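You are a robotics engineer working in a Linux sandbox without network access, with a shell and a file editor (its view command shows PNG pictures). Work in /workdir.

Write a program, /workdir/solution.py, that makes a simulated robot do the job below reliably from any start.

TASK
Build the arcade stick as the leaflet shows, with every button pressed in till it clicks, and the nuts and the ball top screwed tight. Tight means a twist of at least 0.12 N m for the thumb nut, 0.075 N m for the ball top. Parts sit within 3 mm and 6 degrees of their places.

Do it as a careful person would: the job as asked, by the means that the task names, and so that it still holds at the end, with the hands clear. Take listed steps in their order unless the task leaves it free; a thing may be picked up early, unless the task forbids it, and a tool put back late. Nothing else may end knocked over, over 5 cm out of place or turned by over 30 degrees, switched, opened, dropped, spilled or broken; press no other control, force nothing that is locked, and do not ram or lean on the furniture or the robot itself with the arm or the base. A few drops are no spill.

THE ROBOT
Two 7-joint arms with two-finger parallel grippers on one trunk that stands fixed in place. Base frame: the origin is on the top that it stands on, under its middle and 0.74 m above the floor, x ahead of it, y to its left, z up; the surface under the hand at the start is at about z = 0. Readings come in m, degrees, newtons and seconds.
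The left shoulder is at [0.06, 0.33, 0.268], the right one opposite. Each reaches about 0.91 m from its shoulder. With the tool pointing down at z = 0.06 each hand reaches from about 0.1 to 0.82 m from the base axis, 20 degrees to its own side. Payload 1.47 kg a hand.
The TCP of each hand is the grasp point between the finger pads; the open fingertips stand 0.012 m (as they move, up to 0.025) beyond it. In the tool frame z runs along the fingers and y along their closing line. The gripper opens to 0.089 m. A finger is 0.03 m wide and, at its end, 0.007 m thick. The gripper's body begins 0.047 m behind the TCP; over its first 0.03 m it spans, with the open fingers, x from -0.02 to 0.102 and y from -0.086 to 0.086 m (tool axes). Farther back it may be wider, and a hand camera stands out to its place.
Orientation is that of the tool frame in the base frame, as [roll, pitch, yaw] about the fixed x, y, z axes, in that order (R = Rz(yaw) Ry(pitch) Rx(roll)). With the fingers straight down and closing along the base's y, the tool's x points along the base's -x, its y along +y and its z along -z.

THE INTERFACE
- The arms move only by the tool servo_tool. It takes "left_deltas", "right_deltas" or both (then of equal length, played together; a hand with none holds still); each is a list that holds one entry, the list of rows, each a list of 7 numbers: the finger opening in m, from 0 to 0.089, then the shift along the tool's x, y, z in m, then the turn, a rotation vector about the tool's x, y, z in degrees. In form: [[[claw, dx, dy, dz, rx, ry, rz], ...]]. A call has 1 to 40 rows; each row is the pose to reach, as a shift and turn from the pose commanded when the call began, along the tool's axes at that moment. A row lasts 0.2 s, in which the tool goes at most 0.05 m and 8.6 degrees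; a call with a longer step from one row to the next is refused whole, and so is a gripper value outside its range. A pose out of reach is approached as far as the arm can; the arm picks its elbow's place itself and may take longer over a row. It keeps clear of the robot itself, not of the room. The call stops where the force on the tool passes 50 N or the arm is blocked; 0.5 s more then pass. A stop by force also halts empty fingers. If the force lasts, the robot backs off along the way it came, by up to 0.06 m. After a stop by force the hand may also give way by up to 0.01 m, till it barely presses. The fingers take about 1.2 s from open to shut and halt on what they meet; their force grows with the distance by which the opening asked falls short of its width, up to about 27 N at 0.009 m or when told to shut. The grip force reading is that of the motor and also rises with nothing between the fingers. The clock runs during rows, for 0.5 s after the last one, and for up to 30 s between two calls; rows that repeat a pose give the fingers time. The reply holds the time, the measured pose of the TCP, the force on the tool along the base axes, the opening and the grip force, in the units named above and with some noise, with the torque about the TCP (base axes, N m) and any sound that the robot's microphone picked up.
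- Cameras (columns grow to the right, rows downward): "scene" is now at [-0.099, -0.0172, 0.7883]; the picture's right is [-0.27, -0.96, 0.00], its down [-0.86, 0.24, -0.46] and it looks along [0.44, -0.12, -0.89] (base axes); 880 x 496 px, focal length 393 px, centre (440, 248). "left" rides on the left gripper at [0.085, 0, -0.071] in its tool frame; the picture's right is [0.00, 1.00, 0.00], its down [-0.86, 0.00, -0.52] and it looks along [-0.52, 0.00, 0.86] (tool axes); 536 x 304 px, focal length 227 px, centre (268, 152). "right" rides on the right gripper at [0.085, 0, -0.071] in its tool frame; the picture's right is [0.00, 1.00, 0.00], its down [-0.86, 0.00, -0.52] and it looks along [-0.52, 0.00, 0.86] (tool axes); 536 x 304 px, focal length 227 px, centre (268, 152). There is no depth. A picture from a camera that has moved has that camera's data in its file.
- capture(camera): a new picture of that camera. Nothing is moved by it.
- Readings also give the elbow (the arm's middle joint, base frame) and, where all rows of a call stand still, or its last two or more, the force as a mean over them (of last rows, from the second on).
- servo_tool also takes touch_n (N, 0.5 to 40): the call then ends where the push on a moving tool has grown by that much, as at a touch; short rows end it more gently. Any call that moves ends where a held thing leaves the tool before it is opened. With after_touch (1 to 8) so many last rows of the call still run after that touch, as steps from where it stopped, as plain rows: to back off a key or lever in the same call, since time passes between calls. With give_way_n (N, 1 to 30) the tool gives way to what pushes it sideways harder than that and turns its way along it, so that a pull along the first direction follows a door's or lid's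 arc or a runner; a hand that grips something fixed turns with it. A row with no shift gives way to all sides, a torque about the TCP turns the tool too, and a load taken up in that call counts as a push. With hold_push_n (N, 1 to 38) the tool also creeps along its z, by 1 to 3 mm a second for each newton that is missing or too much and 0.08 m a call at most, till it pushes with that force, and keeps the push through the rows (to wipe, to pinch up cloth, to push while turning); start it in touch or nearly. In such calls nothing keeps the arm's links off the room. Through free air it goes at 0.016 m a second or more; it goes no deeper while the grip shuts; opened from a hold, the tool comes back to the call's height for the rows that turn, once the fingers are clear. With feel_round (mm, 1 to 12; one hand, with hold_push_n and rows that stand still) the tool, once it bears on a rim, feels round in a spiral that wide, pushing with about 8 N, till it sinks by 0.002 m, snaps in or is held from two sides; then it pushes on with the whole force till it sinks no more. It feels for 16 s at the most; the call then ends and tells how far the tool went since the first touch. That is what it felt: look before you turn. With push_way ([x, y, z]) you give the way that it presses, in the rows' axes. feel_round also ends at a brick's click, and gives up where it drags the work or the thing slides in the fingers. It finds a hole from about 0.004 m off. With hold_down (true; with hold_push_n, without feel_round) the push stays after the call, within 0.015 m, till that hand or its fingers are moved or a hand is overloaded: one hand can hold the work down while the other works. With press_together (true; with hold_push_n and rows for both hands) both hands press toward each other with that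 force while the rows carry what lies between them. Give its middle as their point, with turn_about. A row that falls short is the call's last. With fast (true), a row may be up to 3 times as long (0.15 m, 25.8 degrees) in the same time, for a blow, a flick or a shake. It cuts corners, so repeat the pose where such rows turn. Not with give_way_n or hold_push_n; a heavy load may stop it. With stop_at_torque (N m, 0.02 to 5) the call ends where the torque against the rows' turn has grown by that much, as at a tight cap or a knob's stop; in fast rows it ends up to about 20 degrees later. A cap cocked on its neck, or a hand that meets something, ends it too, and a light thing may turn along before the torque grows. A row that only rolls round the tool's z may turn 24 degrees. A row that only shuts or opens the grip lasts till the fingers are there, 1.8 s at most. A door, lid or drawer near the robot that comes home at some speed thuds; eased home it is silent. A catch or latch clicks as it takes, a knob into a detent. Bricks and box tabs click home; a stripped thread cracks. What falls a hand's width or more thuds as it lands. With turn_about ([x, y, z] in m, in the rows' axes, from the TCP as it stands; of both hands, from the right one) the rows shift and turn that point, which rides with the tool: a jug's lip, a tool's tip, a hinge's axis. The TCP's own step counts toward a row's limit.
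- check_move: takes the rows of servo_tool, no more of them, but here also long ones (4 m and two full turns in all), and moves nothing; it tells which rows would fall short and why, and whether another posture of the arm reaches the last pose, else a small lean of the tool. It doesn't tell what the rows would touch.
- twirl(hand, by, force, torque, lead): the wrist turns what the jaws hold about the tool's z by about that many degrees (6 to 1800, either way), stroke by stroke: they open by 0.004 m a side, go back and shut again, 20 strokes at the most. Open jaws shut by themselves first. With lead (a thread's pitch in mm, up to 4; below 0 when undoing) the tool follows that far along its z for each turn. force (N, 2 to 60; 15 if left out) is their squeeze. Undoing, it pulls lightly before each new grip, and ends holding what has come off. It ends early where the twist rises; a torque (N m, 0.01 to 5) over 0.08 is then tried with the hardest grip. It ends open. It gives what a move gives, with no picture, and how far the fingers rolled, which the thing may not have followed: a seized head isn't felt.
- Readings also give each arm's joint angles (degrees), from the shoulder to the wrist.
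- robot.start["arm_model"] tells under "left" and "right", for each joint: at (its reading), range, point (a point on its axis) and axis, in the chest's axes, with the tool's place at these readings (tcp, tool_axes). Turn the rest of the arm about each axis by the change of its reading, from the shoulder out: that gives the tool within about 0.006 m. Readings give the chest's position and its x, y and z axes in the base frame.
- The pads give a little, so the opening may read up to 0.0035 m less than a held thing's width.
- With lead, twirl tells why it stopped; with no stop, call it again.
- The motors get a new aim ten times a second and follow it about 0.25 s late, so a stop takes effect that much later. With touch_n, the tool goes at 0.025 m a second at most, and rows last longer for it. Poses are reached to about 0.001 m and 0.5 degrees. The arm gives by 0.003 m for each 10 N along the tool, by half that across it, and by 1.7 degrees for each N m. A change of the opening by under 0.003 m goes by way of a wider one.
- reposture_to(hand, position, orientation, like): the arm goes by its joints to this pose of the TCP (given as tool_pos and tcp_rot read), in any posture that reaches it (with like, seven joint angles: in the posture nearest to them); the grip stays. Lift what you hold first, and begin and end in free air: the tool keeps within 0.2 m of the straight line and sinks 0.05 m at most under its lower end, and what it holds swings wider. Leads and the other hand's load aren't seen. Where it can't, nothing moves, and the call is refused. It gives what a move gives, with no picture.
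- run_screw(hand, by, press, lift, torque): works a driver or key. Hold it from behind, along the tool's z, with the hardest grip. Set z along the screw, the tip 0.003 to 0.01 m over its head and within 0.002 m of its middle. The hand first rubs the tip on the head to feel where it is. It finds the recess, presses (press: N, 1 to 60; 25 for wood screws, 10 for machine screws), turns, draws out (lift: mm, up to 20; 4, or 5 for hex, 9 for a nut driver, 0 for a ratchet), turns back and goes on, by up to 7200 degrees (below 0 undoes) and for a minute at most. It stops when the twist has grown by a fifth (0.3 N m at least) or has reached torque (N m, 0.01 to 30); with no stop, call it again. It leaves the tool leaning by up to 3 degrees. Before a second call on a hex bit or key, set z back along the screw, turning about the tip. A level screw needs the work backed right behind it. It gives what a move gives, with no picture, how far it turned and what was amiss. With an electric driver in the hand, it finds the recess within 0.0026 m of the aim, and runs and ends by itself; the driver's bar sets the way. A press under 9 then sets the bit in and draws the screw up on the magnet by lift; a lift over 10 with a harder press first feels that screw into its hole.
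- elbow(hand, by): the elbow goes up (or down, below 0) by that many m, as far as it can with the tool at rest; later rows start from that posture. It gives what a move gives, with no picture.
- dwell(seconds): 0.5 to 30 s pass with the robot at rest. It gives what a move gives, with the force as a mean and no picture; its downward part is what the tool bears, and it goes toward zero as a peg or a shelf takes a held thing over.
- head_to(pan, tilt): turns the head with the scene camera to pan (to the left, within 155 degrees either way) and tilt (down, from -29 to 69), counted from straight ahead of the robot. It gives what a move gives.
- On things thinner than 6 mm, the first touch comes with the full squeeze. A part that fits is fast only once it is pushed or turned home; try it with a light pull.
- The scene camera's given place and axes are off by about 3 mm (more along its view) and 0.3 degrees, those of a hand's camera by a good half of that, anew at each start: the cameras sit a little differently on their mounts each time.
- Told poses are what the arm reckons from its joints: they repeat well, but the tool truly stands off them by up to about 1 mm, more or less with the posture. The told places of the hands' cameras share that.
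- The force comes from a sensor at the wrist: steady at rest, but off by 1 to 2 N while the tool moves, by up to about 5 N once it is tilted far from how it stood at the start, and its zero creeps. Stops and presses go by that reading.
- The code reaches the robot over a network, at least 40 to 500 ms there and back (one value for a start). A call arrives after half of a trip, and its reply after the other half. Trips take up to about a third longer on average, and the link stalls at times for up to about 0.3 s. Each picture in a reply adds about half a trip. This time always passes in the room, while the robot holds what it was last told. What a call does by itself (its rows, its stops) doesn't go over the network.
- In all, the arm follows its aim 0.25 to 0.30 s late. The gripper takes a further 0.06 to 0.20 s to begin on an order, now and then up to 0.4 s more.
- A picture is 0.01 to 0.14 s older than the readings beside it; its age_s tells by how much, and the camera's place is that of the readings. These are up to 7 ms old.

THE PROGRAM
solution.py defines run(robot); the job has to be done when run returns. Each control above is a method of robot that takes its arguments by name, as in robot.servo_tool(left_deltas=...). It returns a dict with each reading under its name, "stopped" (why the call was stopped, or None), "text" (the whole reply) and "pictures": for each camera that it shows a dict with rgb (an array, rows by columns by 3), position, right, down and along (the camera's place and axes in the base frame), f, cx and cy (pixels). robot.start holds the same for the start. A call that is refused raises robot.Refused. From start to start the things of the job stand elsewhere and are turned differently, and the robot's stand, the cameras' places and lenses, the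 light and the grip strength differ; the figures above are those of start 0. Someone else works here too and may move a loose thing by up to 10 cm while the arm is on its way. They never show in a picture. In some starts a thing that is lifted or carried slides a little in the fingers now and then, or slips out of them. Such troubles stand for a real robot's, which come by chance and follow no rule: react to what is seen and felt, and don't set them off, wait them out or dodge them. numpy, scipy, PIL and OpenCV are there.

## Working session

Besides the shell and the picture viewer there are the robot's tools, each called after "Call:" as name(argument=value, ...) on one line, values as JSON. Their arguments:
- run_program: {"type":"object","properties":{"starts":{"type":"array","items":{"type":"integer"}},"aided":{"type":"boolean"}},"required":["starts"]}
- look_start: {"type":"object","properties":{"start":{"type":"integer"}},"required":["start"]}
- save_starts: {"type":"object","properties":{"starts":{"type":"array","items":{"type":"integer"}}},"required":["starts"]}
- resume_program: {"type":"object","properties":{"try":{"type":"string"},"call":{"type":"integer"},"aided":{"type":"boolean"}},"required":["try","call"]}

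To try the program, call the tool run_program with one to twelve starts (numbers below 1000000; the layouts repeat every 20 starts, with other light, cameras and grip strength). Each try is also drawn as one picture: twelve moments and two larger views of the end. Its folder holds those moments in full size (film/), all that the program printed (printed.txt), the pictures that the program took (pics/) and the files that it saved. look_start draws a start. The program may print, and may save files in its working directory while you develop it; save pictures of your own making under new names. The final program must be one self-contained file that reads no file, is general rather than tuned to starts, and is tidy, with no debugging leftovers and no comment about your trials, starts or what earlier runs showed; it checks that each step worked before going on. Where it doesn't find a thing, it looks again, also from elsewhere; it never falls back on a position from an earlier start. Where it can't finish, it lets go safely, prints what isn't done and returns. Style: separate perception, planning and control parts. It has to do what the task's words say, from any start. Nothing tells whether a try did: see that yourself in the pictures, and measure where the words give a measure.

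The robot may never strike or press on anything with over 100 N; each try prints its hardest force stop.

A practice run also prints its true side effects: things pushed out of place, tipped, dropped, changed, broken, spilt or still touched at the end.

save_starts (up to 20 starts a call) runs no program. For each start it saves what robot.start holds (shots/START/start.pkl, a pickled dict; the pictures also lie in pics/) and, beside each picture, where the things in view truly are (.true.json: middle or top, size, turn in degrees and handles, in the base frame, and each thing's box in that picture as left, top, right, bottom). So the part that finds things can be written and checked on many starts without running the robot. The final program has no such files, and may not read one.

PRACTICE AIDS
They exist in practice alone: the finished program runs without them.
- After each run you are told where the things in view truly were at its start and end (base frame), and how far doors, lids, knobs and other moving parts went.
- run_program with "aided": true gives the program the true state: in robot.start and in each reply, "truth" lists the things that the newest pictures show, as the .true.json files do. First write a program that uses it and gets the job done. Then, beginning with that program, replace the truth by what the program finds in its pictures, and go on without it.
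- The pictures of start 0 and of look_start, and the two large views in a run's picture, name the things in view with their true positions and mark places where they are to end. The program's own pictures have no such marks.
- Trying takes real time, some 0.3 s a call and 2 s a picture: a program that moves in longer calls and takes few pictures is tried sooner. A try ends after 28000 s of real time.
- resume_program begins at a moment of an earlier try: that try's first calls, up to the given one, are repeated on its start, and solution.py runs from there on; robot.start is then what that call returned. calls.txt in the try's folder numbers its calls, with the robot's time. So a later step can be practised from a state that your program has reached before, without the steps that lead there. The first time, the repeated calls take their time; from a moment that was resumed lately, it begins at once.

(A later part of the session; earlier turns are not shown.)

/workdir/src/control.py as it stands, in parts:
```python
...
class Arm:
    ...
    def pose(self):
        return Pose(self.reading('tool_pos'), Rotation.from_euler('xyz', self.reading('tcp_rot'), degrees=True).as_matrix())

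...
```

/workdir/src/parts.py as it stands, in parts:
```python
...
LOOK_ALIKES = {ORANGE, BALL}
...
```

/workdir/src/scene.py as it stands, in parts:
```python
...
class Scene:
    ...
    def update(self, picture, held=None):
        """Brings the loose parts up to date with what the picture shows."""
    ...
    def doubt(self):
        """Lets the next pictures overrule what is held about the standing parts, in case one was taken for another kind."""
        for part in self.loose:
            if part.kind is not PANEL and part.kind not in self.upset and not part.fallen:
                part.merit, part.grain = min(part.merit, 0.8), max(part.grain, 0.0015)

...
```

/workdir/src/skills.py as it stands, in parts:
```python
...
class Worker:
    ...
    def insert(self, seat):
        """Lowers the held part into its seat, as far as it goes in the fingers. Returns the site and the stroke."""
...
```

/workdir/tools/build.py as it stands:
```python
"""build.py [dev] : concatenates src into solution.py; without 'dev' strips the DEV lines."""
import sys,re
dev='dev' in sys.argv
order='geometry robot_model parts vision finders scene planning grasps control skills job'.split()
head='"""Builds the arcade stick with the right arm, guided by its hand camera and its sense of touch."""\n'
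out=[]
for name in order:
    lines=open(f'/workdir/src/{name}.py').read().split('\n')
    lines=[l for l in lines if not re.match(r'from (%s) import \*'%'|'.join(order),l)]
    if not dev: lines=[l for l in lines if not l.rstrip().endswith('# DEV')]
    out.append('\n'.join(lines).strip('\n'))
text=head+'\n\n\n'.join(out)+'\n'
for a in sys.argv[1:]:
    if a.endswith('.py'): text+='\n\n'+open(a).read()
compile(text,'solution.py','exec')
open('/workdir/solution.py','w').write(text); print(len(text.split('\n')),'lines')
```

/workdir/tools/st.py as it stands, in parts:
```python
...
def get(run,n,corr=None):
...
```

```bash
cd /workdir && sed -n '/STEP dust/,/TROUBLE/p' runs/047_start132/log.txt | grep -v "#" | cut -c1-190; for r in runs/047* runs/039* runs/038*; do echo $r $(sed -n '/STEP dust/,/STEP ball/p' $r/log.txt | grep -c "  dab") $(sed -n '/STEP dust/,/STEP ball/p' $r/log.txt | grep "shaft \[\|   held \[\| grip" | cut -c1-75 | tr '\n' '|') $(sed -n '/STEP dust/,/STEP ball/p' $r/log.txt | grep "  dab" | tail -1); done
```

```text
STEP dust washer [-58  -6] 582 993.5
 approach dust washer [435.39 146.16  10.  ]  0 1.3 0.0375 0.014 0.0 None
  picture 586 997.9 [435.7 146.3 126.5] [ 56.  32.  -5.  90.   3.  58. 125.]
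   seen [433.44 146.24  10.  ] 0.0 0.93 
   grip 0.0369 [-0.94 -0.54 -0.52]
 hover dust washer 8.5 0.0
  picture 593 1008.2 [257.8 -71.2 151.3] [ 57. -22.  -4. 152.  -2.  50. 129.]
      held0 [-1.15 -0.87  0.  ] 0.74 slid [-0.89 -1.8   1.27] 0.85
   held [0.54 1.34 0.  ] [257.54 -71.5  130.1 ] 0.0 lean 0.1 0.74 0.78 
   case [ 264.55 -128.83] -89.9 0.94 0.36
   shaft [-0.96 -0.38  0.  ] 0.58
   dab [0. 0. 0.] 25.3 [0.46 0.32] 
   dab [1. 0. 0.] 25.1 [ 1.86 -0.48] 
   dab [0.5  0.87 0.  ] 25.4 [1.16 0.92] 
   dab [-0.5   0.87  0.  ] 25.1 [-0.74  0.62] 
   dab [-1.  0.  0.] 24.7 [-0.94  0.62] 
   dab [-0.5  -0.87  0.  ] 25.8 [-0.14 -1.38] 
   dab [ 0.5  -0.87  0.  ] 25.7 [ 0.26 -1.18] 
   dab [1.9 0.  0. ] 25.6 [2.26 0.42] 
   dab [1.46 1.22 0.  ] 25.3 [1.46 2.32] 
   dab [0.33 1.87 0.  ] 25.3 [0.76 2.32] 
   dab [-0.95  1.65  0.  ] 24.2 [-1.34  2.12] 
   dab [-1.79  0.65  0.  ] 25.2 [-1.14  0.82] 
   dab [-1.79 -0.65  0.  ] 25.5 [-1.14  0.02] 
   dab [-0.95 -1.65  0.  ] 27.3 [-0.24 -2.38] 
   dab [ 0.33 -1.87  0.  ] 27.6 [ 0.66 -2.38] 
   dab [ 1.46 -1.22  0.  ] 25.2 [ 1.26 -0.28] 
  picture 646 1069.0 [258.5 -71.7 151.6] [ 52. -22.  -0. 152.   0.  50. 127.]
      held0 [-0.01 -0.36  0.  ] 0.55 slid [-0.66  3.11 -4.56] 0.65
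   held [ 1.79 -0.35 -0.8 ] [259.06 -73.63 131.2 ] 0.6 lean 5.3 0.85 0.75 
  picture 649 1073.2 [320.5  45.5 120.3] [ 32.   8.  22. 127.   3.  48.  97.]
   set down [319.57  44.     6.72] 0 5 fall 6.7
TROUBLE the dust washer hangs askew in the fingers 653
runs/047_start128 3 grip 0.0359 [-1.17 -0.47 -0.02]| held [-0.23 1.56 0.01] [ 257.83 -121.43 130. ] 0.1 lean 0.2 0.7 0.77| shaft [-0.12 0.6 0. ] 0.59| dab [0.5 0.87 0. ] 0.3 [0.24 1.06]
runs/047_start129 0
runs/047_start130 1 grip 0.0371 [-0.01 0.47 0.28]| held [ 0.16 -0.09 -0. ] [ 258.42 -321.35 130.8 ] -28.8 lean 0.0 0.78 0| shaft [-0.4 -0.08 0. ] 0.58| dab [0. 0. 0.] 0.4 [-0.2 0.14]
runs/047_start131 3 grip 0.0356 [ 0.6 -0.1 0.38]| held [ 0.51 -0.75 0. ] [ 259.58 -323.95 129.5 ] 14.9 lean 0.1 0.78 0.| shaft [ 0.63 -0.58 0. ] 0.51| dab [0.5 0.87 0. ] -0.5 [-0.2 0.73]
runs/047_start132 17 grip 0.0369 [-0.94 -0.54 -0.52]| held [0.54 1.34 0. ] [257.54 -71.5 130.1 ] 0.0 lean 0.1 0.74 0.78 | shaft [-0.96 -0.38 0. ] 0.58| held [ 1.79 -0.35 -0.8 ] [259.06 -73.63 131.2 ] 0.6 lean 5.3 0.85 0.75 | grip 0.0353 [0.51 0.63 3.28]| held [-1. 0.98 0.01] [257.08 -69.92 129.7 ] -75.0 lean 0.2 0.72 0.79| shaft [-0.82 -0.73 0. ] 0.56| dab [0. 0. 0.] -0.3 [ 0.21 -0.3 ]
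runs/047_start133 17 grip 0.0352 [-0.72 -0.19 -0.62]| held [-0.5 0.18 -0. ] [ 259.37 -218.43 130.1 ] 29.8 lean 0.3 0.79 0.| shaft [ 0.64 -0.81 0. ] 0.48| held [ 0.03 -0.21 0. ] [ 260.79 -220.92 130.3 ] 29.6 lean 0.3 0.81 0.| shaft [ 0.79 -0.93 0. ] 0.54| dab [0. 0. 0.] 0.3 [0.04 0.02]
runs/047_start134 2 grip 0.0375 [-0.49 0.13 0.48]| held [-0.88 -0.69 -0.01] [258.96 -22.87 130.1 ] 29.9 lean 0.2 0.78 0.81 | shaft [0.51 0.03 0. ] 0.51| dab [1. 0. 0.] -0.2 [ 0.64 -0.55]
runs/047_start135 1 grip 0.0376 [-0.49 0.33 0.68]| held [ 0.62 -0.17 -0. ] [ 261.09 -321.28 129.6 ] -15.7 lean 0.2 0.68 0| shaft [-0. 0.45 0. ] 0.61| dab [0. 0. 0.] -0.1 [-0.16 -0.4 ]
runs/047_start136 1 grip 0.0367 [ 0.44 -0.2 0.08]| held [0.54 0.34 0. ] [ 261.04 -223.46 130. ] -29.6 lean 0.1 0.8 0.8 | shaft [-1.44 -0.43 0. ] 0.53| dab [0. 0. 0.] -0.0 [-0.28 -0.7 ]
runs/047_start137 6 grip 0.038 [ 0.08 0.02 -0.12]| held [ 0.1 0.14 -0. ] [ 258.77 -121.6 129.9 ] -14.6 lean 0.2 0.75 0| shaft [ 0.76 -0.06 0. ] 0.6| dab [-0.5 -0.87 0. ] -0.2 [-0.73 -0.94]
runs/047_start138 1 grip 0.0359 [-0.19 0. -0.02]| held [-0.21 0.2 0. ] [ 258.61 -219.97 129.8 ] 15.5 lean 0.1 0.77 0.| shaft [-0.46 -1.04 0. ] 0.46| dab [0. 0. 0.] -0.3 [0.31 0.01]
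runs/047_start139 2 grip 0.038 [ 0.57 -0.3 0.18]| held [-0.05 -0.5 -0. ] [259.03 -23.22 129.7 ] 60.3 lean 0.1 0.79 0.82 | shaft [-0.08 0.5 0. ] 0.51| dab [1. 0. 0.] 0.3 [0.63 0.45]
runs/039_start114 5 grip 0.0372 [ 0.04 -0.46 0.18]| held [ 0.06 -0.87 -0. ] [257.73 -23.65 130.3 ] 29.6 lean 0.1 0.82 0.81 | shaft [ 0.3 -0.11 0. ] 0.55| dab [-1. 0. 0.] -0.2 [-1.03 -0.2 ]
runs/039_start95 1 grip 0.0353 [-0.11 0.45 0.38]| held [ 0.78 -0.84 -0. ] [ 261.04 -321.57 130.3 ] -14.3 lean 0.2 0.78 0| shaft [-0.91 0.27 0. ] 0.59| dab [0. 0. 0.] -0.1 [-0.4 -1.06]
runs/039_start96 1 grip 0.0369 [0.15 0.28 0.38]| held [ 0.21 -0.41 -0. ] [ 260.21 -221.85 129.4 ] -28.6 lean 0.2 0.74 0| shaft [-0.16 -0.25 0. ] 0.56| dab [0. 0. 0.] 0.1 [ 0.18 -0.31]
runs/039_start97 1 grip 0.038 [-0. 0.46 0.18]| held [1.02 0.58 0. ] [ 256.62 -124.62 130.3 ] -14.3 lean 0.1 0.81 0.82| shaft [-0.57 -0.3 0. ] 0.59| dab [0. 0. 0.] -0.3 [-0.17 -0.75]
runs/039_start98 1 grip 0.0369 [-0.47 -0.29 -0.52]| held [0.03 0.56 0. ] [ 257.14 -221.24 129.6 ] -14.3 lean 0.1 0.71 0.79| shaft [-0.01 0.25 0. ] 0.6| dab [0. 0. 0.] -0.3 [-0.72 -0.42]
runs/038_start91 4 grip 0.0372 [0.41 0.11 0.68]| held [-0.3 0.72 -0. ] [ 260.84 -319.32 129.8 ] 30.2 lean 0.1 0.78 0.| shaft [-0.11 -0.69 0. ] 0.55| dab [-0.5 0.87 0. ] 0.1 [-0.88 0.72]
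runs/038_start92 6 grip 0.0367 [-0.75 -0.04 -0.72]| held [ 0.83 0.68 -0. ] [257.21 -69.99 129.8 ] -0.6 lean 0.3 0.8 0.78 | shaft [-0.13 -0.3 0. ] 0.55| dab [-0.5 -0.87 0. ] 0.2 [-0.53 -1.1 ]
runs/038_start93 1 grip 0.0353 [-0.2 0.35 -0.42]| held [ 0.57 -0.67 -0. ] [ 260.36 -223.56 129.6 ] -15.4 lean 0.3 0.79 0| shaft [-0.48 0.14 0. ] 0.57| dab [0. 0. 0.] 0.4 [-0.02 -0.2 ]
runs/038_start94 0
```

```bash
cd /workdir && cat > /tmp/l3.py <<'EOF'
import sys; sys.path.insert(0,'/workdir/tools')
from st import *
run='047_start129'
show=lambda sc:[(x.kind.name[:6],(x.pose.p[:2]*1000).round().astype(int).tolist(),round(float(x.merit),2),round(x.grain*1000,2)) for x in sc.loose if x.kind in LOOK_ALIKES]
p=get(run,234); sc=p.scene; print(show(sc)); sc.update(p); print(show(sc))
p=get(run,520); sc=p.scene; print(show(sc), len(sc.loose)); sc.doubt()
for n in (520,523,527,530,533,536):
    sc.update(get(run,n)); print(n,show(sc),len(sc.loose))
EOF
python3 /tmp/l3.py; python3 tools/build.py dev
```

```text
[('orange', [315, -523], 0.99, 1.26), ('orange', [258, -637], 1.13, 1.27), ('orange', [237, -559], 1.1, 1.27), ('ball t', [479, -446], 0.93, 1.01)]
[('orange', [315, -523], 0.99, 1.26), ('orange', [258, -637], 1.13, 1.27), ('orange', [237, -559], 1.1, 1.27), ('ball t', [479, -446], 0.93, 1.01)]
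[('ball t', [236, -558], 1.06, 0.77), ('ball t', [480, -447], 0.89, 0.92)] 7
520 [('ball t', [236, -558], 0.8, 1.5)] 6
523 [('orange', [238, -560], 0.91, 1.27)] 6
527 [('orange', [238, -560], 0.91, 1.27), ('ball t', [479, -446], 0.89, 1.27)] 7
530 [('orange', [238, -560], 0.91, 1.27), ('ball t', [479, -446], 0.89, 1.27)] 7
533 [('ball t', [479, -446], 0.89, 1.27), ('orange', [237, -560], 1.07, 1.27)] 7
536 [('ball t', [479, -446], 0.89, 1.27), ('orange', [237, -560], 1.07, 1.27)] 7
2580 lines
```

Call:
run_program(starts=[140,141,142,143,144,145,146,147,148,149,150,151])

```text
start 140: the program ran to its end; ended at 1234 s after 635 calls; force stops 0; side effects: none; picture: runs/048_start140/film.png
truly, at the start (base frame, m): encoder board middle [0.477, 0.232, 0.006], turned 29.0 degrees; lever unit middle [0.443, -0.051, 0.042], turned 17.0 degrees; control panel middle [0.283, 0.132, 0.014], turned 3.0 degrees; shaft sleeve middle [0.459, 0.006, 0.019], turned 106.0 degrees; dust washer middle [0.46, 0.071, 0.011], turned 83.0 degrees; thumb nut middle [0.379, -0.039, 0.008], turned -54.0 degrees; thumb nut middle [0.072, -0.153, 0.008], turned 117.0 degrees; thumb nut middle [0.458, -0.175, 0.008], turned -7.0 degrees; thumb nut middle [0.447, -0.38, 0.008], turned 82.0 degrees; orange button middle [0.405, -0.195, 0.014], turned -50.0 degrees; orange button middle [0.339, -0.371, 0.014], turned 128.0 degrees; teal button middle [0.317, -0.244, 0.014], turned -13.0 degrees; teal button middle [0.117, -0.216, 0.014], turned -159.0 degrees; teal button middle [0.218, -0.304, 0.014], turned 118.0 degrees; white button middle [0.149, -0.055, 0.014], turned 134.0 degrees; white button middle [0.259, -0.235, 0.014], turned -132.0 degrees
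truly, at the end (base frame, m): encoder board middle [0.293, -0.121, 0.019], turned -90.0 degrees; lever unit middle [0.257, -0.024, 0.05], turned 1.0 degrees; control panel middle [0.264, -0.083, 0.05], turned -90.0 degrees; shaft sleeve middle [0.257, -0.025, 0.061], turned -87.0 degrees; dust washer middle [0.257, -0.025, 0.052], turned 82.0 degrees; thumb nut middle [0.2, 0.016, 0.059], turned -13.0 degrees; thumb nut middle [0.2, -0.18, 0.059], turned 126.0 degrees; thumb nut middle [0.326, 0.016, 0.059], turned -73.0 degrees; thumb nut middle [0.326, -0.18, 0.059], turned 27.0 degrees; orange button middle [0.232, -0.161, 0.045], turned -147.0 degrees; orange button middle [0.228, -0.085, 0.045], turned -127.0 degrees; orange button middle [0.236, -0.123, 0.045], turned -176.0 degrees; teal button middle [0.274, -0.123, 0.045], turned 33.0 degrees; teal button middle [0.27, -0.161, 0.045], turned -147.0 degrees; teal button middle [0.266, -0.085, 0.045], turned 145.0 degrees; white button middle [0.314, -0.141, 0.045], turned 50.0 degrees
The arcade stick is built.

start 141: the program ran to its end; ended at 1213 s after 661 calls; force stops 0; side effects: none; picture: runs/048_start141/film.png
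truly, at the start (base frame, m): encoder board middle [0.432, -0.2, 0.006], turned 61.0 degrees; lever unit middle [0.427, 0.138, 0.042], turned -168.0 degrees; control panel middle [0.196, 0.063, 0.014], turned -19.0 degrees; shaft sleeve middle [0.471, -0.406, 0.019], turned -159.0 degrees; dust washer middle [0.396, 0.054, 0.011], turned 78.0 degrees; thumb nut middle [0.124, -0.189, 0.008], turned 146.0 degrees; thumb nut middle [0.457, -0.346, 0.008], turned -113.0 degrees; thumb nut middle [0.475, -0.095, 0.008], turned -113.0 degrees; thumb nut middle [0.411, -0.44, 0.008], turned -129.0 degrees; orange button middle [0.45, -0.522, 0.014], turned 123.0 degrees; teal button middle [0.324, -0.525, 0.014], turned 25.0 degrees; teal button middle [0.322, -0.428, 0.014], turned -156.0 degrees; white button middle [0.414, -0.035, 0.014], turned -7.0 degrees; white button middle [0.224, -0.344, 0.014], turned 153.0 degrees; ball top middle [0.393, -0.3, 0.016], turned -176.0 degrees; washer stand middle [0.396, 0.054, 0.008], turned 78.0 degrees
truly, at the end (base frame, m): encoder board middle [0.295, -0.221, 0.019], turned -90.0 degrees; lever unit middle [0.259, -0.122, 0.05], turned -179.0 degrees; control panel middle [0.264, -0.181, 0.05], turned -90.0 degrees; shaft sleeve middle [0.259, -0.122, 0.061], turned 52.0 degrees; dust washer middle [0.259, -0.122, 0.052], turned 82.0 degrees; thumb nut middle [0.328, -0.082, 0.059], turned 67.0 degrees; thumb nut middle [0.327, -0.278, 0.059], turned -136.0 degrees; thumb nut middle [0.202, -0.082, 0.059], turned -56.0 degrees; thumb nut middle [0.201, -0.278, 0.059], turned -126.0 degrees; orange button middle [0.232, -0.258, 0.045], turned 91.0 degrees; orange button middle [0.236, -0.22, 0.045], turned -42.0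 degrees; orange button middle [0.228, -0.182, 0.045], turned 95.0 degrees; teal button middle [0.274, -0.221, 0.045], turned 102.0 degrees; teal button middle [0.266, -0.183, 0.045], turned -115.0 degrees; teal button middle [0.27, -0.259, 0.045], turned 21.0 degrees; white button middle [0.314, -0.206, 0.045], turned -116.0 degrees
The arcade stick is built.

start 142: the program ran to its end; ended at 1092 s after 618 calls; force stops 0; side effects: none; picture: runs/048_start142/film.png
truly, at the start (base frame, m): encoder board middle [0.478, -0.355, 0.006], turned 58.0 degrees; lever unit middle [0.419, -0.246, 0.042], turned -180.0 degrees; control panel middle [0.224, -0.145, 0.014], turned 2.0 degrees; shaft sleeve middle [0.501, -0.682, 0.019], turned -95.0 degrees; dust washer middle [0.399, -0.172, 0.011], turned 83.0 degrees; thumb nut middle [0.422, -0.488, 0.008], turned -49.0 degrees; thumb nut middle [0.409, -0.577, 0.008], turned -176.0 degrees; thumb nut middle [0.409, -0.725, 0.008], turned 112.0 degrees; thumb nut middle [0.463, -0.461, 0.008], turned 11.0 degrees; orange button middle [0.323, -0.719, 0.014], turned 92.0 degrees; orange button middle [0.291, -0.629, 0.014], turned -143.0 degrees; orange button middle [0.202, -0.723, 0.014], turned 25.0 degrees; teal button middle [0.2, -0.642, 0.014], turned -86.0 degrees; teal button middle [0.007, -0.629, 0.014], turned -70.0 degrees; teal button middle [0.124, -0.677, 0.014], turned 138.0 degrees; white button middle [0.155, -0.272, 0.014], turned 99.0 degrees
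truly, at the end (base frame, m): encoder board middle [0.296, -0.42, 0.019], turned -90.0 degrees; lever unit middle [0.259, -0.322, 0.05], turned -179.0 degrees; control panel middle [0.265, -0.379, 0.05], turned -90.0 degrees; shaft sleeve middle [0.259, -0.322, 0.061], turned -21.0 degrees; dust washer middle [0.26, -0.322, 0.052], turned 97.0 degrees; thumb nut middle [0.328, -0.282, 0.059], turned 178.0 degrees; thumb nut middle [0.202, -0.282, 0.059], turned 4.0 degrees; thumb nut middle [0.328, -0.478, 0.059], turned -28.0 degrees; orange button middle [0.229, -0.382, 0.045], turned 33.0 degrees; orange button middle [0.237, -0.42, 0.045], turned -101.0 degrees; orange button middle [0.234, -0.458, 0.045], turned 26.0 degrees; teal button middle [0.275, -0.419, 0.045], turned -57.0 degrees; teal button middle [0.272, -0.457, 0.045], turned 11.0 degrees; teal button middle [0.267, -0.381, 0.045], turned -101.0 degrees; white button middle [0.315, -0.404, 0.045], turned 138.0 degrees; white button middle [0.315, -0.437, 0.045], turned -140.0 degrees
The arcade stick is built.

start 143: the program ran to its end; ended at 1069 s after 615 calls; force stops 0; side effects: none; picture: runs/048_start143/film.png
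truly, at the start (base frame, m): encoder board middle [0.476, -0.484, 0.006], turned 146.0 degrees; lever unit middle [0.393, -0.189, 0.042], turned 95.0 degrees; control panel middle [0.196, -0.105, 0.014], turned -26.0 degrees; shaft sleeve middle [0.232, -0.704, 0.019], turned -100.0 degrees; dust washer middle [0.475, -0.206, 0.011], turned 125.0 degrees; thumb nut middle [0.327, -0.601, 0.008], turned -16.0 degrees; thumb nut middle [0.407, -0.413, 0.008], turned -163.0 degrees; thumb nut middle [0.384, -0.465, 0.008], turned 54.0 degrees; thumb nut middle [0.016, -0.507, 0.008], turned -133.0 degrees; orange button middle [0.285, -0.546, 0.014], turned -106.0 degrees; orange button middle [0.099, -0.468, 0.014], turned 179.0 degrees; orange button middle [0.379, -0.705, 0.014], turned -37.0 degrees; teal button middle [0.496, -0.597, 0.014], turned -172.0 degrees; teal button middle [0.268, -0.609, 0.014], turned -132.0 degrees; teal button middle [0.212, -0.749, 0.014], turned 90.0 degrees; white button middle [0.043, -0.711, 0.014], turned -85.0 degrees
truly, at the end (base frame, m): encoder board middle [0.296, -0.419, 0.019], turned -90.0 degrees; lever unit middle [0.259, -0.321, 0.05], turned 92.0 degrees; control panel middle [0.266, -0.379, 0.05], turned -89.0 degrees; shaft sleeve middle [0.259, -0.321, 0.061], turned 5.0 degrees; dust washer middle [0.259, -0.321, 0.052], turned -83.0 degrees; thumb nut middle [0.202, -0.282, 0.059], turned -119.0 degrees; thumb nut middle [0.328, -0.281, 0.059], turned 31.0 degrees; thumb nut middle [0.329, -0.477, 0.059], turned -75.0 degrees; orange button middle [0.234, -0.457, 0.045], turned -103.0 degrees; orange button middle [0.23, -0.381, 0.045], turned -118.0 degrees; orange button middle [0.238, -0.419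, 0.045], turned -10.0 degrees; teal button middle [0.268, -0.381, 0.045], turned -172.0 degrees; teal button middle [0.272, -0.457, 0.045], turned -73.0 degrees; teal button middle [0.276, -0.419, 0.045], turned 169.0 degrees; white button middle [0.316, -0.403, 0.045], turned -24.0 degrees; white button middle [0.316, -0.436, 0.045], turned 50.0 degrees
The arcade stick is built.

start 144: the program ran to its end; ended at 1301 s after 697 calls; force stops 0; side effects: none; picture: runs/048_start144/film.png
truly, at the start (base frame, m): encoder board middle [0.4, 0.024, 0.006], turned -28.0 degrees; lever unit middle [0.411, -0.181, 0.042], turned -137.0 degrees; control panel middle [0.178, -0.057, 0.014], turned -5.0 degrees; shaft sleeve middle [0.423, -0.48, 0.019], turned 9.0 degrees; dust washer middle [0.502, -0.126, 0.011], turned 98.0 degrees; thumb nut middle [0.337, -0.436, 0.008], turned 177.0 degrees; thumb nut middle [0.264, -0.511, 0.008], turned -162.0 degrees; thumb nut middle [0.045, -0.493, 0.008], turned 20.0 degrees; thumb nut middle [0.282, -0.426, 0.008], turned 119.0 degrees; orange button middle [0.506, -0.361, 0.014], turned 178.0 degrees; orange button middle [0.194, -0.503, 0.014], turned -121.0 degrees; orange button middle [0.343, -0.647, 0.014], turned 130.0 degrees; teal button middle [0.483, -0.493, 0.014], turned -56.0 degrees; teal button middle [0.537, -0.584, 0.014], turned 57.0 degrees; teal button middle [0.13, -0.584, 0.014], turned 164.0 degrees; white button middle [0.197, -0.593, 0.014], turned -140.0 degrees
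truly, at the end (base frame, m): encoder board middle [0.294, -0.321, 0.019], turned -90.0 degrees; lever unit middle [0.258, -0.223, 0.05], turned -89.0 degrees; control panel middle [0.263, -0.281, 0.05], turned -89.0 degrees; shaft sleeve middle [0.257, -0.223, 0.061], turned -140.0 degrees; dust washer middle [0.257, -0.222, 0.052], turned 111.0 degrees; thumb nut middle [0.328, -0.378, 0.059], turned 166.0 degrees; thumb nut middle [0.326, -0.182, 0.059], turned 68.0 degrees; thumb nut middle [0.2, -0.183, 0.059], turned 123.0 degrees; thumb nut middle [0.202, -0.379, 0.059], turned 44.0 degrees; orange button middle [0.228, -0.284, 0.045], turned -17.0 degrees; orange button middle [0.236, -0.321, 0.045], turned 50.0 degrees; orange button middle [0.232, -0.359, 0.045], turned -79.0 degrees; teal button middle [0.266, -0.283, 0.045], turned -12.0 degrees; teal button middle [0.274, -0.321, 0.045], turned 162.0 degrees; teal button middle [0.27, -0.359, 0.045], turned -100.0 degrees; white button middle [0.313, -0.273, 0.045], turned -77.0 degrees
The arcade stick is built.

start 145: the program ran to its end; ended at 1284 s after 730 calls; force stops 0; side effects: none; picture: runs/048_start145/film.png
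truly, at the start (base frame, m): encoder board middle [0.375, -0.043, 0.006], turned 65.0 degrees; lever unit middle [0.412, -0.153, 0.042], turned -31.0 degrees; control panel middle [0.203, -0.06, 0.014], turned -6.0 degrees; shaft sleeve middle [0.43, -0.375, 0.019], turned -179.0 degrees; dust washer middle [0.495, -0.052, 0.011], turned 103.0 degrees; thumb nut middle [0.49, -0.354, 0.008], turned -51.0 degrees; thumb nut middle [0.356, -0.43, 0.008], turned -87.0 degrees; thumb nut middle [0.391, -0.232, 0.008], turned -12.0 degrees; thumb nut middle [0.382, -0.595, 0.008], turned 157.0 degrees; orange button middle [0.288, -0.656, 0.014], turned 5.0 degrees; orange button middle [0.12, -0.577, 0.014], turned 162.0 degrees; orange button middle [0.471, -0.471, 0.014], turned -77.0 degrees; teal button middle [0.3, -0.513, 0.014], turned -64.0 degrees; teal button middle [0.162, -0.473, 0.014], turned -18.0 degrees; teal button middle [0.454, -0.289, 0.014], turned -144.0 degrees; white button middle [0.382, -0.481, 0.014], turned 28.0 degrees
truly, at the end (base frame, m): encoder board middle [0.296, -0.321, 0.019], turned -90.0 degrees; lever unit middle [0.259, -0.222, 0.05], turned 2.0 degrees; control panel middle [0.266, -0.28, 0.05], turned -89.0 degrees; shaft sleeve middle [0.26, -0.223, 0.061], turned -101.0 degrees; dust washer middle [0.26, -0.223, 0.052], turned 105.0 degrees; thumb nut middle [0.328, -0.182, 0.059], turned 164.0 degrees; thumb nut middle [0.202, -0.183, 0.059], turned 7.0 degrees; thumb nut middle [0.203, -0.379, 0.059], turned 80.0 degrees; thumb nut middle [0.329, -0.378, 0.059], turned 164.0 degrees; orange button middle [0.238, -0.321, 0.045], turned -24.0 degrees; orange button middle [0.23, -0.283, 0.045], turned 104.0 degrees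; orange button middle [0.235, -0.359, 0.045], turned -169.0 degrees; teal button middle [0.273, -0.358, 0.045], turned -49.0 degrees; teal button middle [0.276, -0.32, 0.045], turned 119.0 degrees; teal button middle [0.268, -0.282, 0.045], turned -129.0 degrees; white button middle [0.316, -0.305, 0.045], turned 12.0 degrees
The arcade stick is built.

start 146: the program ran to its end; ended at 1049 s after 604 calls; force stops 0; side effects: none; picture: runs/048_start146/film.png
truly, at the start (base frame, m): encoder board middle [0.458, -0.38, 0.006], turned -108.0 degrees; lever unit middle [0.494, -0.285, 0.042], turned -118.0 degrees; control panel middle [0.246, -0.114, 0.014], turned -6.0 degrees; shaft sleeve middle [0.424, -0.304, 0.019], turned 137.0 degrees; dust washer middle [0.444, -0.144, 0.011], turned 86.0 degrees; thumb nut middle [0.18, -0.574, 0.008], turned 58.0 degrees; thumb nut middle [0.468, -0.634, 0.008], turned -30.0 degrees; thumb nut middle [0.493, -0.589, 0.008], turned 112.0 degrees; thumb nut middle [0.398, -0.618, 0.008], turned 158.0 degrees; orange button middle [0.358, -0.697, 0.014], turned 29.0 degrees; orange button middle [0.273, -0.595, 0.014], turned 14.0 degrees; orange button middle [0.477, -0.5, 0.014], turned -143.0 degrees; teal button middle [0.329, -0.577, 0.014], turned 3.0 degrees; teal button middle [0.246, -0.674, 0.014], turned 60.0 degrees; teal button middle [0.139, -0.463, 0.014], turned 60.0 degrees; white button middle [0.226, -0.739, 0.014], turned 155.0 degrees
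truly, at the end (base frame, m): encoder board middle [0.294, -0.42, 0.019], turned -90.0 degrees; lever unit middle [0.259, -0.322, 0.05], turned -89.0 degrees; control panel middle [0.264, -0.381, 0.05], turned -91.0 degrees; shaft sleeve middle [0.258, -0.322, 0.061], turned -41.0 degrees; dust washer middle [0.258, -0.323, 0.052], turned 101.0 degrees; thumb nut middle [0.326, -0.479, 0.059], turned -9.0 degrees; thumb nut middle [0.202, -0.282, 0.059], turned 3.0 degrees; thumb nut middle [0.328, -0.283, 0.059], turned 20.0 degrees; orange button middle [0.228, -0.383, 0.045], turned -59.0 degrees; orange button middle [0.231, -0.459, 0.045], turned 78.0 degrees; orange button middle [0.235, -0.421, 0.045], turned 139.0 degrees; teal button middle [0.269, -0.459, 0.045], turned 16.0 degrees; teal button middle [0.273, -0.421, 0.045], turned 100.0 degrees; teal button middle [0.266, -0.383, 0.045], turned -150.0 degrees; white button middle [0.313, -0.406, 0.045], turned -130.0 degrees; white button middle [0.314, -0.373, 0.045], turned -161.0 degrees
The arcade stick is built.

start 147: the program ran to its end; ended at 346 s after 207 calls; force stops 0; side effects: none; picture: runs/048_start147/film.png
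truly, at the start (base frame, m): encoder board middle [0.389, 0.134, 0.006], turned -122.0 degrees; lever unit middle [0.405, -0.122, 0.042], turned -62.0 degrees; control panel middle [0.196, 0.048, 0.014], turned 5.0 degrees; shaft sleeve middle [0.499, -0.232, 0.019], turned -145.0 degrees; dust washer middle [0.499, -0.086, 0.011], turned 93.0 degrees; thumb nut middle [0.409, -0.514, 0.008], turned -176.0 degrees; thumb nut middle [0.319, -0.401, 0.008], turned -86.0 degrees; thumb nut middle [0.28, -0.326, 0.008], turned -113.0 degrees; orange button middle [0.418, -0.362, 0.014], turned -88.0 degrees; orange button middle [0.09, -0.221, 0.014], turned 83.0 degrees; teal button middle [0.303, -0.457, 0.014], turned 78.0 degrees; teal button middle [0.447, -0.279, 0.014], turned 21.0 degrees; white button middle [0.037, -0.177, 0.014], turned 36.0 degrees; white button middle [0.416, -0.461, 0.014], turned 97.0 degrees; white button middle [0.15, -0.189, 0.014], turned -29.0 degrees; ball top middle [0.404, -0.222, 0.016], turned -169.0 degrees
truly, at the end (base frame, m): encoder board middle [0.389, 0.134, 0.006], turned -122.0 degrees; lever unit middle [0.405, -0.122, 0.042], turned -62.0 degrees; control panel middle [0.196, 0.048, 0.014], turned 5.0 degrees; shaft sleeve middle [0.499, -0.232, 0.019], turned -145.0 degrees; dust washer middle [0.499, -0.086, 0.011], turned 93.0 degrees; thumb nut middle [0.319, -0.401, 0.008], turned -86.0 degrees; thumb nut middle [0.28, -0.326, 0.008], turned -113.0 degrees; orange button middle [0.235, -0.347, 0.014], turned -1.0 degrees; orange button middle [0.418, -0.362, 0.014], turned -88.0 degrees; orange button middle [0.09, -0.221, 0.014], turned 83.0 degrees; teal button middle [0.303, -0.457, 0.014], turned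 78.0 degrees; teal button middle [0.16, -0.379, 0.014], turned 172.0 degrees; teal button middle [0.447, -0.279, 0.014], turned 21.0 degrees; white button middle [0.037, -0.177, 0.014], turned 36.0 degrees; white button middle [0.416, -0.461, 0.014], turned 97.0 degrees; white button middle [0.15, -0.189, 0.014], turned -29.0 degrees
Stopped because the case was not found. Not done: lever unit, encoder board, panel, thumb nut, thumb nut, thumb nut, thumb nut, teal button, teal button, teal button, orange button, orange button, orange button, white button, white button, white button, shaft sleeve, dust washer, ball top.

start 148: the program ran to its end; ended at 1856 s after 954 calls; force stops 0; side effects: none; picture: runs/048_start148/film.png
truly, at the start (base frame, m): encoder board middle [0.482, 0.117, 0.006], turned -80.0 degrees; lever unit middle [0.436, -0.165, 0.042], turned 156.0 degrees; control panel middle [0.293, 0.029, 0.014], turned 4.0 degrees; shaft sleeve middle [0.497, 0.051, 0.019], turned 23.0 degrees; dust washer middle [0.447, 0.031, 0.011], turned 87.0 degrees; thumb nut middle [0.418, -0.417, 0.008], turned 175.0 degrees; thumb nut middle [0.343, -0.345, 0.008], turned 143.0 degrees; thumb nut middle [0.232, -0.533, 0.008], turned 56.0 degrees; orange button middle [0.488, -0.235, 0.014], turned -15.0 degrees; orange button middle [0.382, -0.277, 0.014], turned 148.0 degrees; teal button middle [0.245, -0.429, 0.014], turned 79.0 degrees; teal button middle [0.339, -0.402, 0.014], turned -69.0 degrees; teal button middle [0.38, -0.484, 0.014], turned 93.0 degrees; white button middle [0.178, -0.419, 0.014], turned -52.0 degrees; white button middle [0.307, -0.552, 0.014], turned 71.0 degrees; ball top middle [0.458, -0.038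, 0.016], turned 27.0 degrees
truly, at the end (base frame, m): encoder board middle [0.295, -0.22, 0.019], turned -90.0 degrees; lever unit middle [0.258, -0.122, 0.05], turned -180.0 degrees; control panel middle [0.265, -0.179, 0.05], turned -90.0 degrees; shaft sleeve middle [0.258, -0.122, 0.061], turned 177.0 degrees; dust washer middle [0.283, -0.121, 0.052], turned -10.0 degrees; thumb nut middle [0.328, -0.081, 0.059], turned 76.0 degrees; thumb nut middle [0.202, -0.082, 0.059], turned -165.0 degrees; thumb nut middle [0.202, -0.278, 0.059], turned 68.0 degrees; thumb nut middle [0.328, -0.277, 0.059], turned 161.0 degrees; orange button middle [0.229, -0.181, 0.045], turned -86.0 degrees; orange button middle [0.234, -0.257, 0.045], turned 147.0 degrees; orange button middle [0.237, -0.219, 0.045], turned -153.0 degrees; teal button middle [0.275, -0.219, 0.045], turned 123.0 degrees; teal button middle [0.272, -0.257, 0.045], turned -27.0 degrees; teal button middle [0.267, -0.181, 0.045], turned 137.0 degrees; white button middle [0.315, -0.237, 0.045], turned 48.0 degrees
Stopped because the dust washer slipped out of the fingers. Not done: dust washer, ball top.

start 149: the program ran to its end; ended at 1217 s after 674 calls; force stops 0; side effects: none; picture: runs/048_start149/film.png
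truly, at the start (base frame, m): encoder board middle [0.461, -0.346, 0.006], turned 27.0 degrees; lever unit middle [0.425, -0.251, 0.042], turned -92.0 degrees; control panel middle [0.224, -0.119, 0.014], turned -26.0 degrees; shaft sleeve middle [0.382, -0.464, 0.019], turned -45.0 degrees; dust washer middle [0.409, -0.177, 0.011], turned 75.0 degrees; thumb nut middle [0.146, -0.51, 0.008], turned 32.0 degrees; thumb nut middle [0.367, -0.28, 0.008], turned 110.0 degrees; thumb nut middle [0.474, -0.637, 0.008], turned -52.0 degrees; thumb nut middle [0.385, -0.367, 0.008], turned 12.0 degrees; orange button middle [0.316, -0.524, 0.014], turned 98.0 degrees; orange button middle [0.237, -0.56, 0.014], turned -172.0 degrees; orange button middle [0.258, -0.639, 0.014], turned 171.0 degrees; teal button middle [0.071, -0.6, 0.014], turned 111.0 degrees; teal button middle [0.399, -0.63, 0.014], turned -46.0 degrees; teal button middle [0.054, -0.509, 0.014], turned 150.0 degrees; white button middle [0.41, -0.723, 0.014], turned -100.0 degrees
truly, at the end (base frame, m): encoder board middle [0.296, -0.421, 0.019], turned -90.0 degrees; lever unit middle [0.259, -0.322, 0.05], turned -89.0 degrees; control panel middle [0.266, -0.381, 0.05], turned -90.0 degrees; shaft sleeve middle [0.26, -0.322, 0.061], turned -150.0 degrees; dust washer middle [0.26, -0.323, 0.052], turned 73.0 degrees; thumb nut middle [0.202, -0.282, 0.059], turned -84.0 degrees; thumb nut middle [0.328, -0.478, 0.059], turned 93.0 degrees; thumb nut middle [0.328, -0.282, 0.059], turned -169.0 degrees; orange button middle [0.234, -0.459, 0.045], turned 168.0 degrees; orange button middle [0.238, -0.421, 0.045], turned 128.0 degrees; orange button middle [0.23, -0.383, 0.045], turned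 95.0 degrees; teal button middle [0.272, -0.459, 0.045], turned 169.0 degrees; teal button middle [0.268, -0.383, 0.045], turned -6.0 degrees; teal button middle [0.276, -0.421, 0.045], turned -58.0 degrees; white button middle [0.316, -0.373, 0.045], turned -12.0 degrees; white button middle [0.316, -0.439, 0.045], turned -59.0 degrees
The arcade stick is built.

start 150: the program ran to its end; ended at 1038 s after 586 calls; force stops 0; side effects: none; picture: runs/048_start150/film.png
truly, at the start (base frame, m): encoder board middle [0.445, -0.415, 0.006], turned -108.0 degrees; lever unit middle [0.489, -0.321, 0.042], turned -91.0 degrees; control panel middle [0.225, -0.163, 0.014], turned -3.0 degrees; shaft sleeve middle [0.509, -0.237, 0.019], turned 3.0 degrees; dust washer middle [0.494, -0.165, 0.011], turned 99.0 degrees; thumb nut middle [0.479, -0.712, 0.008], turned -152.0 degrees; thumb nut middle [0.373, -0.421, 0.008], turned 155.0 degrees; thumb nut middle [0.299, -0.666, 0.008], turned -104.0 degrees; thumb nut middle [0.392, -0.677, 0.008], turned 81.0 degrees; orange button middle [0.476, -0.612, 0.014], turned -32.0 degrees; orange button middle [0.41, -0.558, 0.014], turned 43.0 degrees; orange button middle [0.38, -0.499, 0.014], turned 166.0 degrees; teal button middle [0.057, -0.574, 0.014], turned -101.0 degrees; teal button middle [0.399, -0.75, 0.014], turned 55.0 degrees; teal button middle [0.179, -0.633, 0.014], turned -38.0 degrees; white button middle [0.157, -0.538, 0.014], turned -139.0 degrees
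truly, at the end (base frame, m): encoder board middle [0.296, -0.419, 0.019], turned -90.0 degrees; lever unit middle [0.259, -0.321, 0.05], turned -89.0 degrees; control panel middle [0.266, -0.378, 0.05], turned -90.0 degrees; shaft sleeve middle [0.259, -0.321, 0.061], turned 28.0 degrees; dust washer middle [0.259, -0.321, 0.052], turned -127.0 degrees; thumb nut middle [0.328, -0.477, 0.059], turned 126.0 degrees; thumb nut middle [0.202, -0.281, 0.059], turned 77.0 degrees; thumb nut middle [0.328, -0.281, 0.059], turned -48.0 degrees; orange button middle [0.238, -0.419, 0.045], turned -34.0 degrees; orange button middle [0.23, -0.381, 0.045], turned -60.0 degrees; orange button middle [0.234, -0.457, 0.045], turned 93.0 degrees; teal button middle [0.272, -0.456, 0.045], turned -39.0 degrees; teal button middle [0.276, -0.418, 0.045], turned 102.0 degrees; teal button middle [0.268, -0.38, 0.045], turned 20.0 degrees; white button middle [0.316, -0.403, 0.045], turned -125.0 degrees; white button middle [0.316, -0.436, 0.045], turned 49.0 degrees
The arcade stick is built.

start 151: the program ran to its end; ended at 1231 s after 620 calls; force stops 0; side effects: none; picture: runs/048_start151/film.png
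truly, at the start (base frame, m): encoder board middle [0.453, -0.509, 0.006], turned -143.0 degrees; lever unit middle [0.4, -0.36, 0.042], turned 171.0 degrees; control panel middle [0.191, -0.126, 0.014], turned 1.0 degrees; shaft sleeve middle [0.224, -0.563, 0.019], turned 174.0 degrees; dust washer middle [0.466, -0.16, 0.011], turned 93.0 degrees; thumb nut middle [0.349, -0.203, 0.008], turned 41.0 degrees; thumb nut middle [0.332, -0.621, 0.008], turned -19.0 degrees; thumb nut middle [0.302, -0.706, 0.008], turned -100.0 degrees; thumb nut middle [0.141, -0.656, 0.008], turned -88.0 degrees; orange button middle [0.043, -0.512, 0.014], turned 10.0 degrees; orange button middle [0.391, -0.275, 0.014], turned -137.0 degrees; orange button middle [0.27, -0.551, 0.014], turned 76.0 degrees; teal button middle [0.48, -0.373, 0.014], turned -1.0 degrees; teal button middle [0.242, -0.678, 0.014], turned 121.0 degrees; teal button middle [0.145, -0.593, 0.014], turned 42.0 degrees; white button middle [0.416, -0.439, 0.014], turned -161.0 degrees
truly, at the end (base frame, m): encoder board middle [0.296, -0.419, 0.019], turned -90.0 degrees; lever unit middle [0.259, -0.322, 0.05], turned 2.0 degrees; control panel middle [0.265, -0.379, 0.05], turned -90.0 degrees; shaft sleeve middle [0.259, -0.322, 0.061], turned -108.0 degrees; dust washer middle [0.259, -0.322, 0.052], turned 108.0 degrees; thumb nut middle [0.327, -0.281, 0.059], turned -157.0 degrees; thumb nut middle [0.202, -0.478, 0.059], turned -53.0 degrees; thumb nut middle [0.201, -0.282, 0.059], turned 163.0 degrees; thumb nut middle [0.328, -0.477, 0.059], turned -50.0 degrees; orange button middle [0.238, -0.419, 0.045], turned 117.0 degrees; orange button middle [0.234, -0.457, 0.045], turned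 -173.0 degrees; orange button middle [0.229, -0.381, 0.045], turned -13.0 degrees; teal button middle [0.267, -0.381, 0.045], turned -17.0 degrees; teal button middle [0.272, -0.457, 0.045], turned 136.0 degrees; teal button middle [0.276, -0.419, 0.045], turned 123.0 degrees; white button middle [0.316, -0.437, 0.045], turned 21.0 degrees
The arcade stick is built.
```

```bash
cd /workdir; ls; ls runs | tail -15; cat runs/048_start147/log.txt | head -60; ls runs/048_start147/pics | head -30
```

```text
backup
exp
pics
runs
shots
solution.py
src
start0
tools
view
047_start137
047_start138
047_start139
048_start140
048_start141
048_start142
048_start143
048_start144
048_start145
048_start146
048_start147
048_start148
048_start149
048_start150
048_start151
  picture 5 8.8 [ 366.1 -300.7  345.5] [-92. -42.  68. 102.  22. 122. 148.]
  picture 9 13.9 [363.8  17.7 185.1] [-64.  13. 123. 137. -55.  47.  97.]
  picture 13 20.1 [ 364.  -217.2  185.5] [ 26. -47.  -2. 173. -29.  29.  47.]
  picture 16 24.4 [ 364.1 -452.1  185.2] [-20. -46.  -8. 173.  17.  27. -41.]
  picture 19 30.7 [ 175.9 -452.5  185.5] [-45. -38.  17. 156.  -7.  87. 148.]
  picture 22 39.2 [ 176.  -217.2  185.4] [  39.  -38.  -13.  157.    7.   88. -151.]
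  picture 25 43.2 [175.9  17.6 185.6] [   1.   -7.   54.  130.   31.   77. -140.]
  picture 29 50.9 [227.3  16.2 141.5] [  43.  -10.   21.  142.    5.   47. -140.]
  picture 32 54.5 [227.3  15.8 141.5] [ 32. -11.  32. 142.   7.  47. -31.]
  picture 35 58.2 [227.2  16.1 142. ] [ 20. -12.  44. 142.  12.  48.  75.]
calibration [ 1.29 -3.62  6.72  0.    0.07  0.02  0.3 ] [195.79  47.86   0.  ] 4.9626948692209005 0.9211793193008295 0.8756260434056762
TROUBLE the case was not found 36
  picture 41 68.8 [ 390.7 -300.5  341.6] [  2. -42.   3. 138.   1.  68.   4.]
  picture 44 73.0 [363.9  22.7 185.4] [ 14.  -9.  43. 139. -35.  35.  84.]
  picture 47 76.5 [ 363.6 -211.9  185.4] [ 23. -47.   3. 173. -23.  28.  44.]
  picture 50 80.7 [ 363.4 -447.4  185.4] [-20. -47.  -7. 173.  18.  27. -40.]
  picture 53 87.0 [ 176.1 -447.3  185.5] [-45. -39.  18. 157.  -5.  87. 147.]
  picture 56 95.5 [ 176.1 -212.1  184.8] [  38.  -37.  -11.  156.    8.   88. -152.]
  picture 59 99.6 [176.4  22.8 185.3] [  -6.   -7.   61.  129.   31.   77. -140.]
  picture 63 107.4 [223.5  20.5 130. ] [  35.   -9.   30.  143.    6.   45. -140.]
  picture 66 111.0 [223.2  20.2 130.1] [ 26. -10.  39. 142.   8.  45. -32.]
  picture 69 114.7 [223.3  20.8 129.7] [ 10. -12.  55. 142.  14.  46.  74.]
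calibration [ 1.52 -3.62  6.81 -0.02  0.07  0.01  0.29] [195.73  47.77   0.  ] 4.979154932460078 0.908157630759938 0.8866666666666667
TROUBLE the case was not found 70
  picture 75 124.2 [ 390.5 -300.   341.6] [ -5. -42.   8. 138.   5.  69.   0.]
  picture 78 128.5 [363.9  22.8 185.3] [ 13.  -9.  43. 138. -35.  36.  84.]
  picture 81 132.2 [ 364.  -212.2  185.2] [ 23. -47.   3. 173. -24.  28.  44.]
  picture 84 136.4 [ 363.6 -447.5  185.4] [-20. -47.  -7. 173.  18.  27. -40.]
  picture 87 142.8 [ 176.3 -447.5  185.1] [-46. -38.  18. 156.  -6.  87. 148.]
  picture 90 151.3 [ 175.9 -212.5  185.3] [  39.  -38.  -12.  156.    8.   88. -151.]
  picture 93 155.3 [176.   22.6 185.3] [  -5.   -7.   60.  129.   31.   77. -139.]
  picture 97 163.1 [223.   20.9 130. ] [  36.   -9.   29.  143.    6.   45. -140.]
  picture 100 166.7 [223.   20.6 129.8] [ 27.  -9.  38. 142.   8.  45. -32.]
  picture 103 170.4 [222.7  20.5 129.6] [ 11. -12.  54. 142.  14.  46.  74.]
calibration [ 1.28 -3.73  6.92 -0.02  0.08  0.02  0.28] [195.9   47.79   0.  ] 4.9787768051561985 0.9072428346120326 0.8874061718098415
TROUBLE the case was not found 104
  picture 109 180.3 [ 390.6 -299.9  342.3] [ -6. -42.   8. 138.   6.  69.  -0.]
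  picture 112 184.6 [364.   23.2 185.9] [ 14.  -9.  42. 138. -35.  36.  84.]
  picture 115 188.3 [ 363.9 -212.3  185.4] [ 23. -47.   3. 173. -23.  28.  44.]
  picture 118 192.5 [ 364.1 -447.1  185.8] [-20. -48.  -7. 173.  18.  27. -40.]
  picture 121 198.9 [ 175.9 -447.   185.6] [-46. -39.  18. 156.  -5.  87. 147.]
  picture 124 207.4 [ 176.5 -211.8  185.2] [  39.  -38.  -12.  156.    8.   87. -151.]
  picture 127 211.5 [176.   22.6 185.3] [  -5.   -7.   60.  129.   31.   77. -139.]
  picture 131 219.2 [223.   21.4 130.6] [  34.   -8.   31.  142.    6.   45. -140.]
  picture 134 222.8 [222.9  20.9 129.5] [ 24. -10.  41. 142.   9.  45. -32.]
  picture 137 226.4 [223.7  20.6 129.9] [ 12. -12.  53. 142.  14.  46.  75.]
calibration [ 1.56 -3.52  6.74  0.02  0.07  0.02  0.31] [195.67  47.82   0.  ] 4.999141193131573 0.9204799059662919 0.8899082568807339
TROUBLE the case was not found 138
  picture 143 236.5 [ 390.6 -299.7  341.6] [  1. -41.   3. 138.   1.  69.   4.]
  picture 146 240.7 [363.7  22.8 185.7] [ 13.  -9.  43. 138. -35.  36.  84.]
  picture 149 244.3 [ 364.1 -212.4  185. ] [ 23. -47.   3. 173. -23.  28.  44.]
  picture 152 248.5 [ 363.7 -446.7  185.7] [-20. -47.  -7. 173.  18.  27. -40.]
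  picture 155 254.9 [ 176.5 -447.3  185.3] [-45. -39.  18. 156.  -6.  87. 148.]
  picture 158 263.4 [ 175.8 -212.1  185.8] [  39.  -37.  -12.  156.    8.   88. -151.]
  picture 161 267.5 [176.2  23.2 185.4] [  -6.   -6.   61.  129.   31.   77. -139.]
  picture 165 275.1 [223.3  21.  129.8] [  35.   -8.   30.  142.    6.   45. -140.]
  picture 168 278.7 [223.4  20.4 130. ] [ 26. -10.  39. 142.   8.  45. -31.]
  picture 171 282.3 [223.   21.1 129.8] [ 10. -12.  54. 142.  14.  46.  74.]
calibration [ 1.4  -3.58  6.67  0.01  0.06  0.01  0.35] [195.6   47.74   0.  ] 4.982753478204773 0.9266688953959895 0.8875
TROUBLE the case was not found 172
000_left.json
000_left.png
000_right.json
000_right.png
000_scene.json
000_scene.png
006_right.json
006_right.png
011_right.json
011_right.png
016_right.json
016_right.png
020_right.json
020_right.png
024_right.json
024_right.png
028_right.json
028_right.png
032_right.json
032_right.png
037_right.json
037_right.png
040_right.json
040_right.png
044_right.json
044_right.png
052_right.json
052_right.png
055_right.json
055_right.png
```

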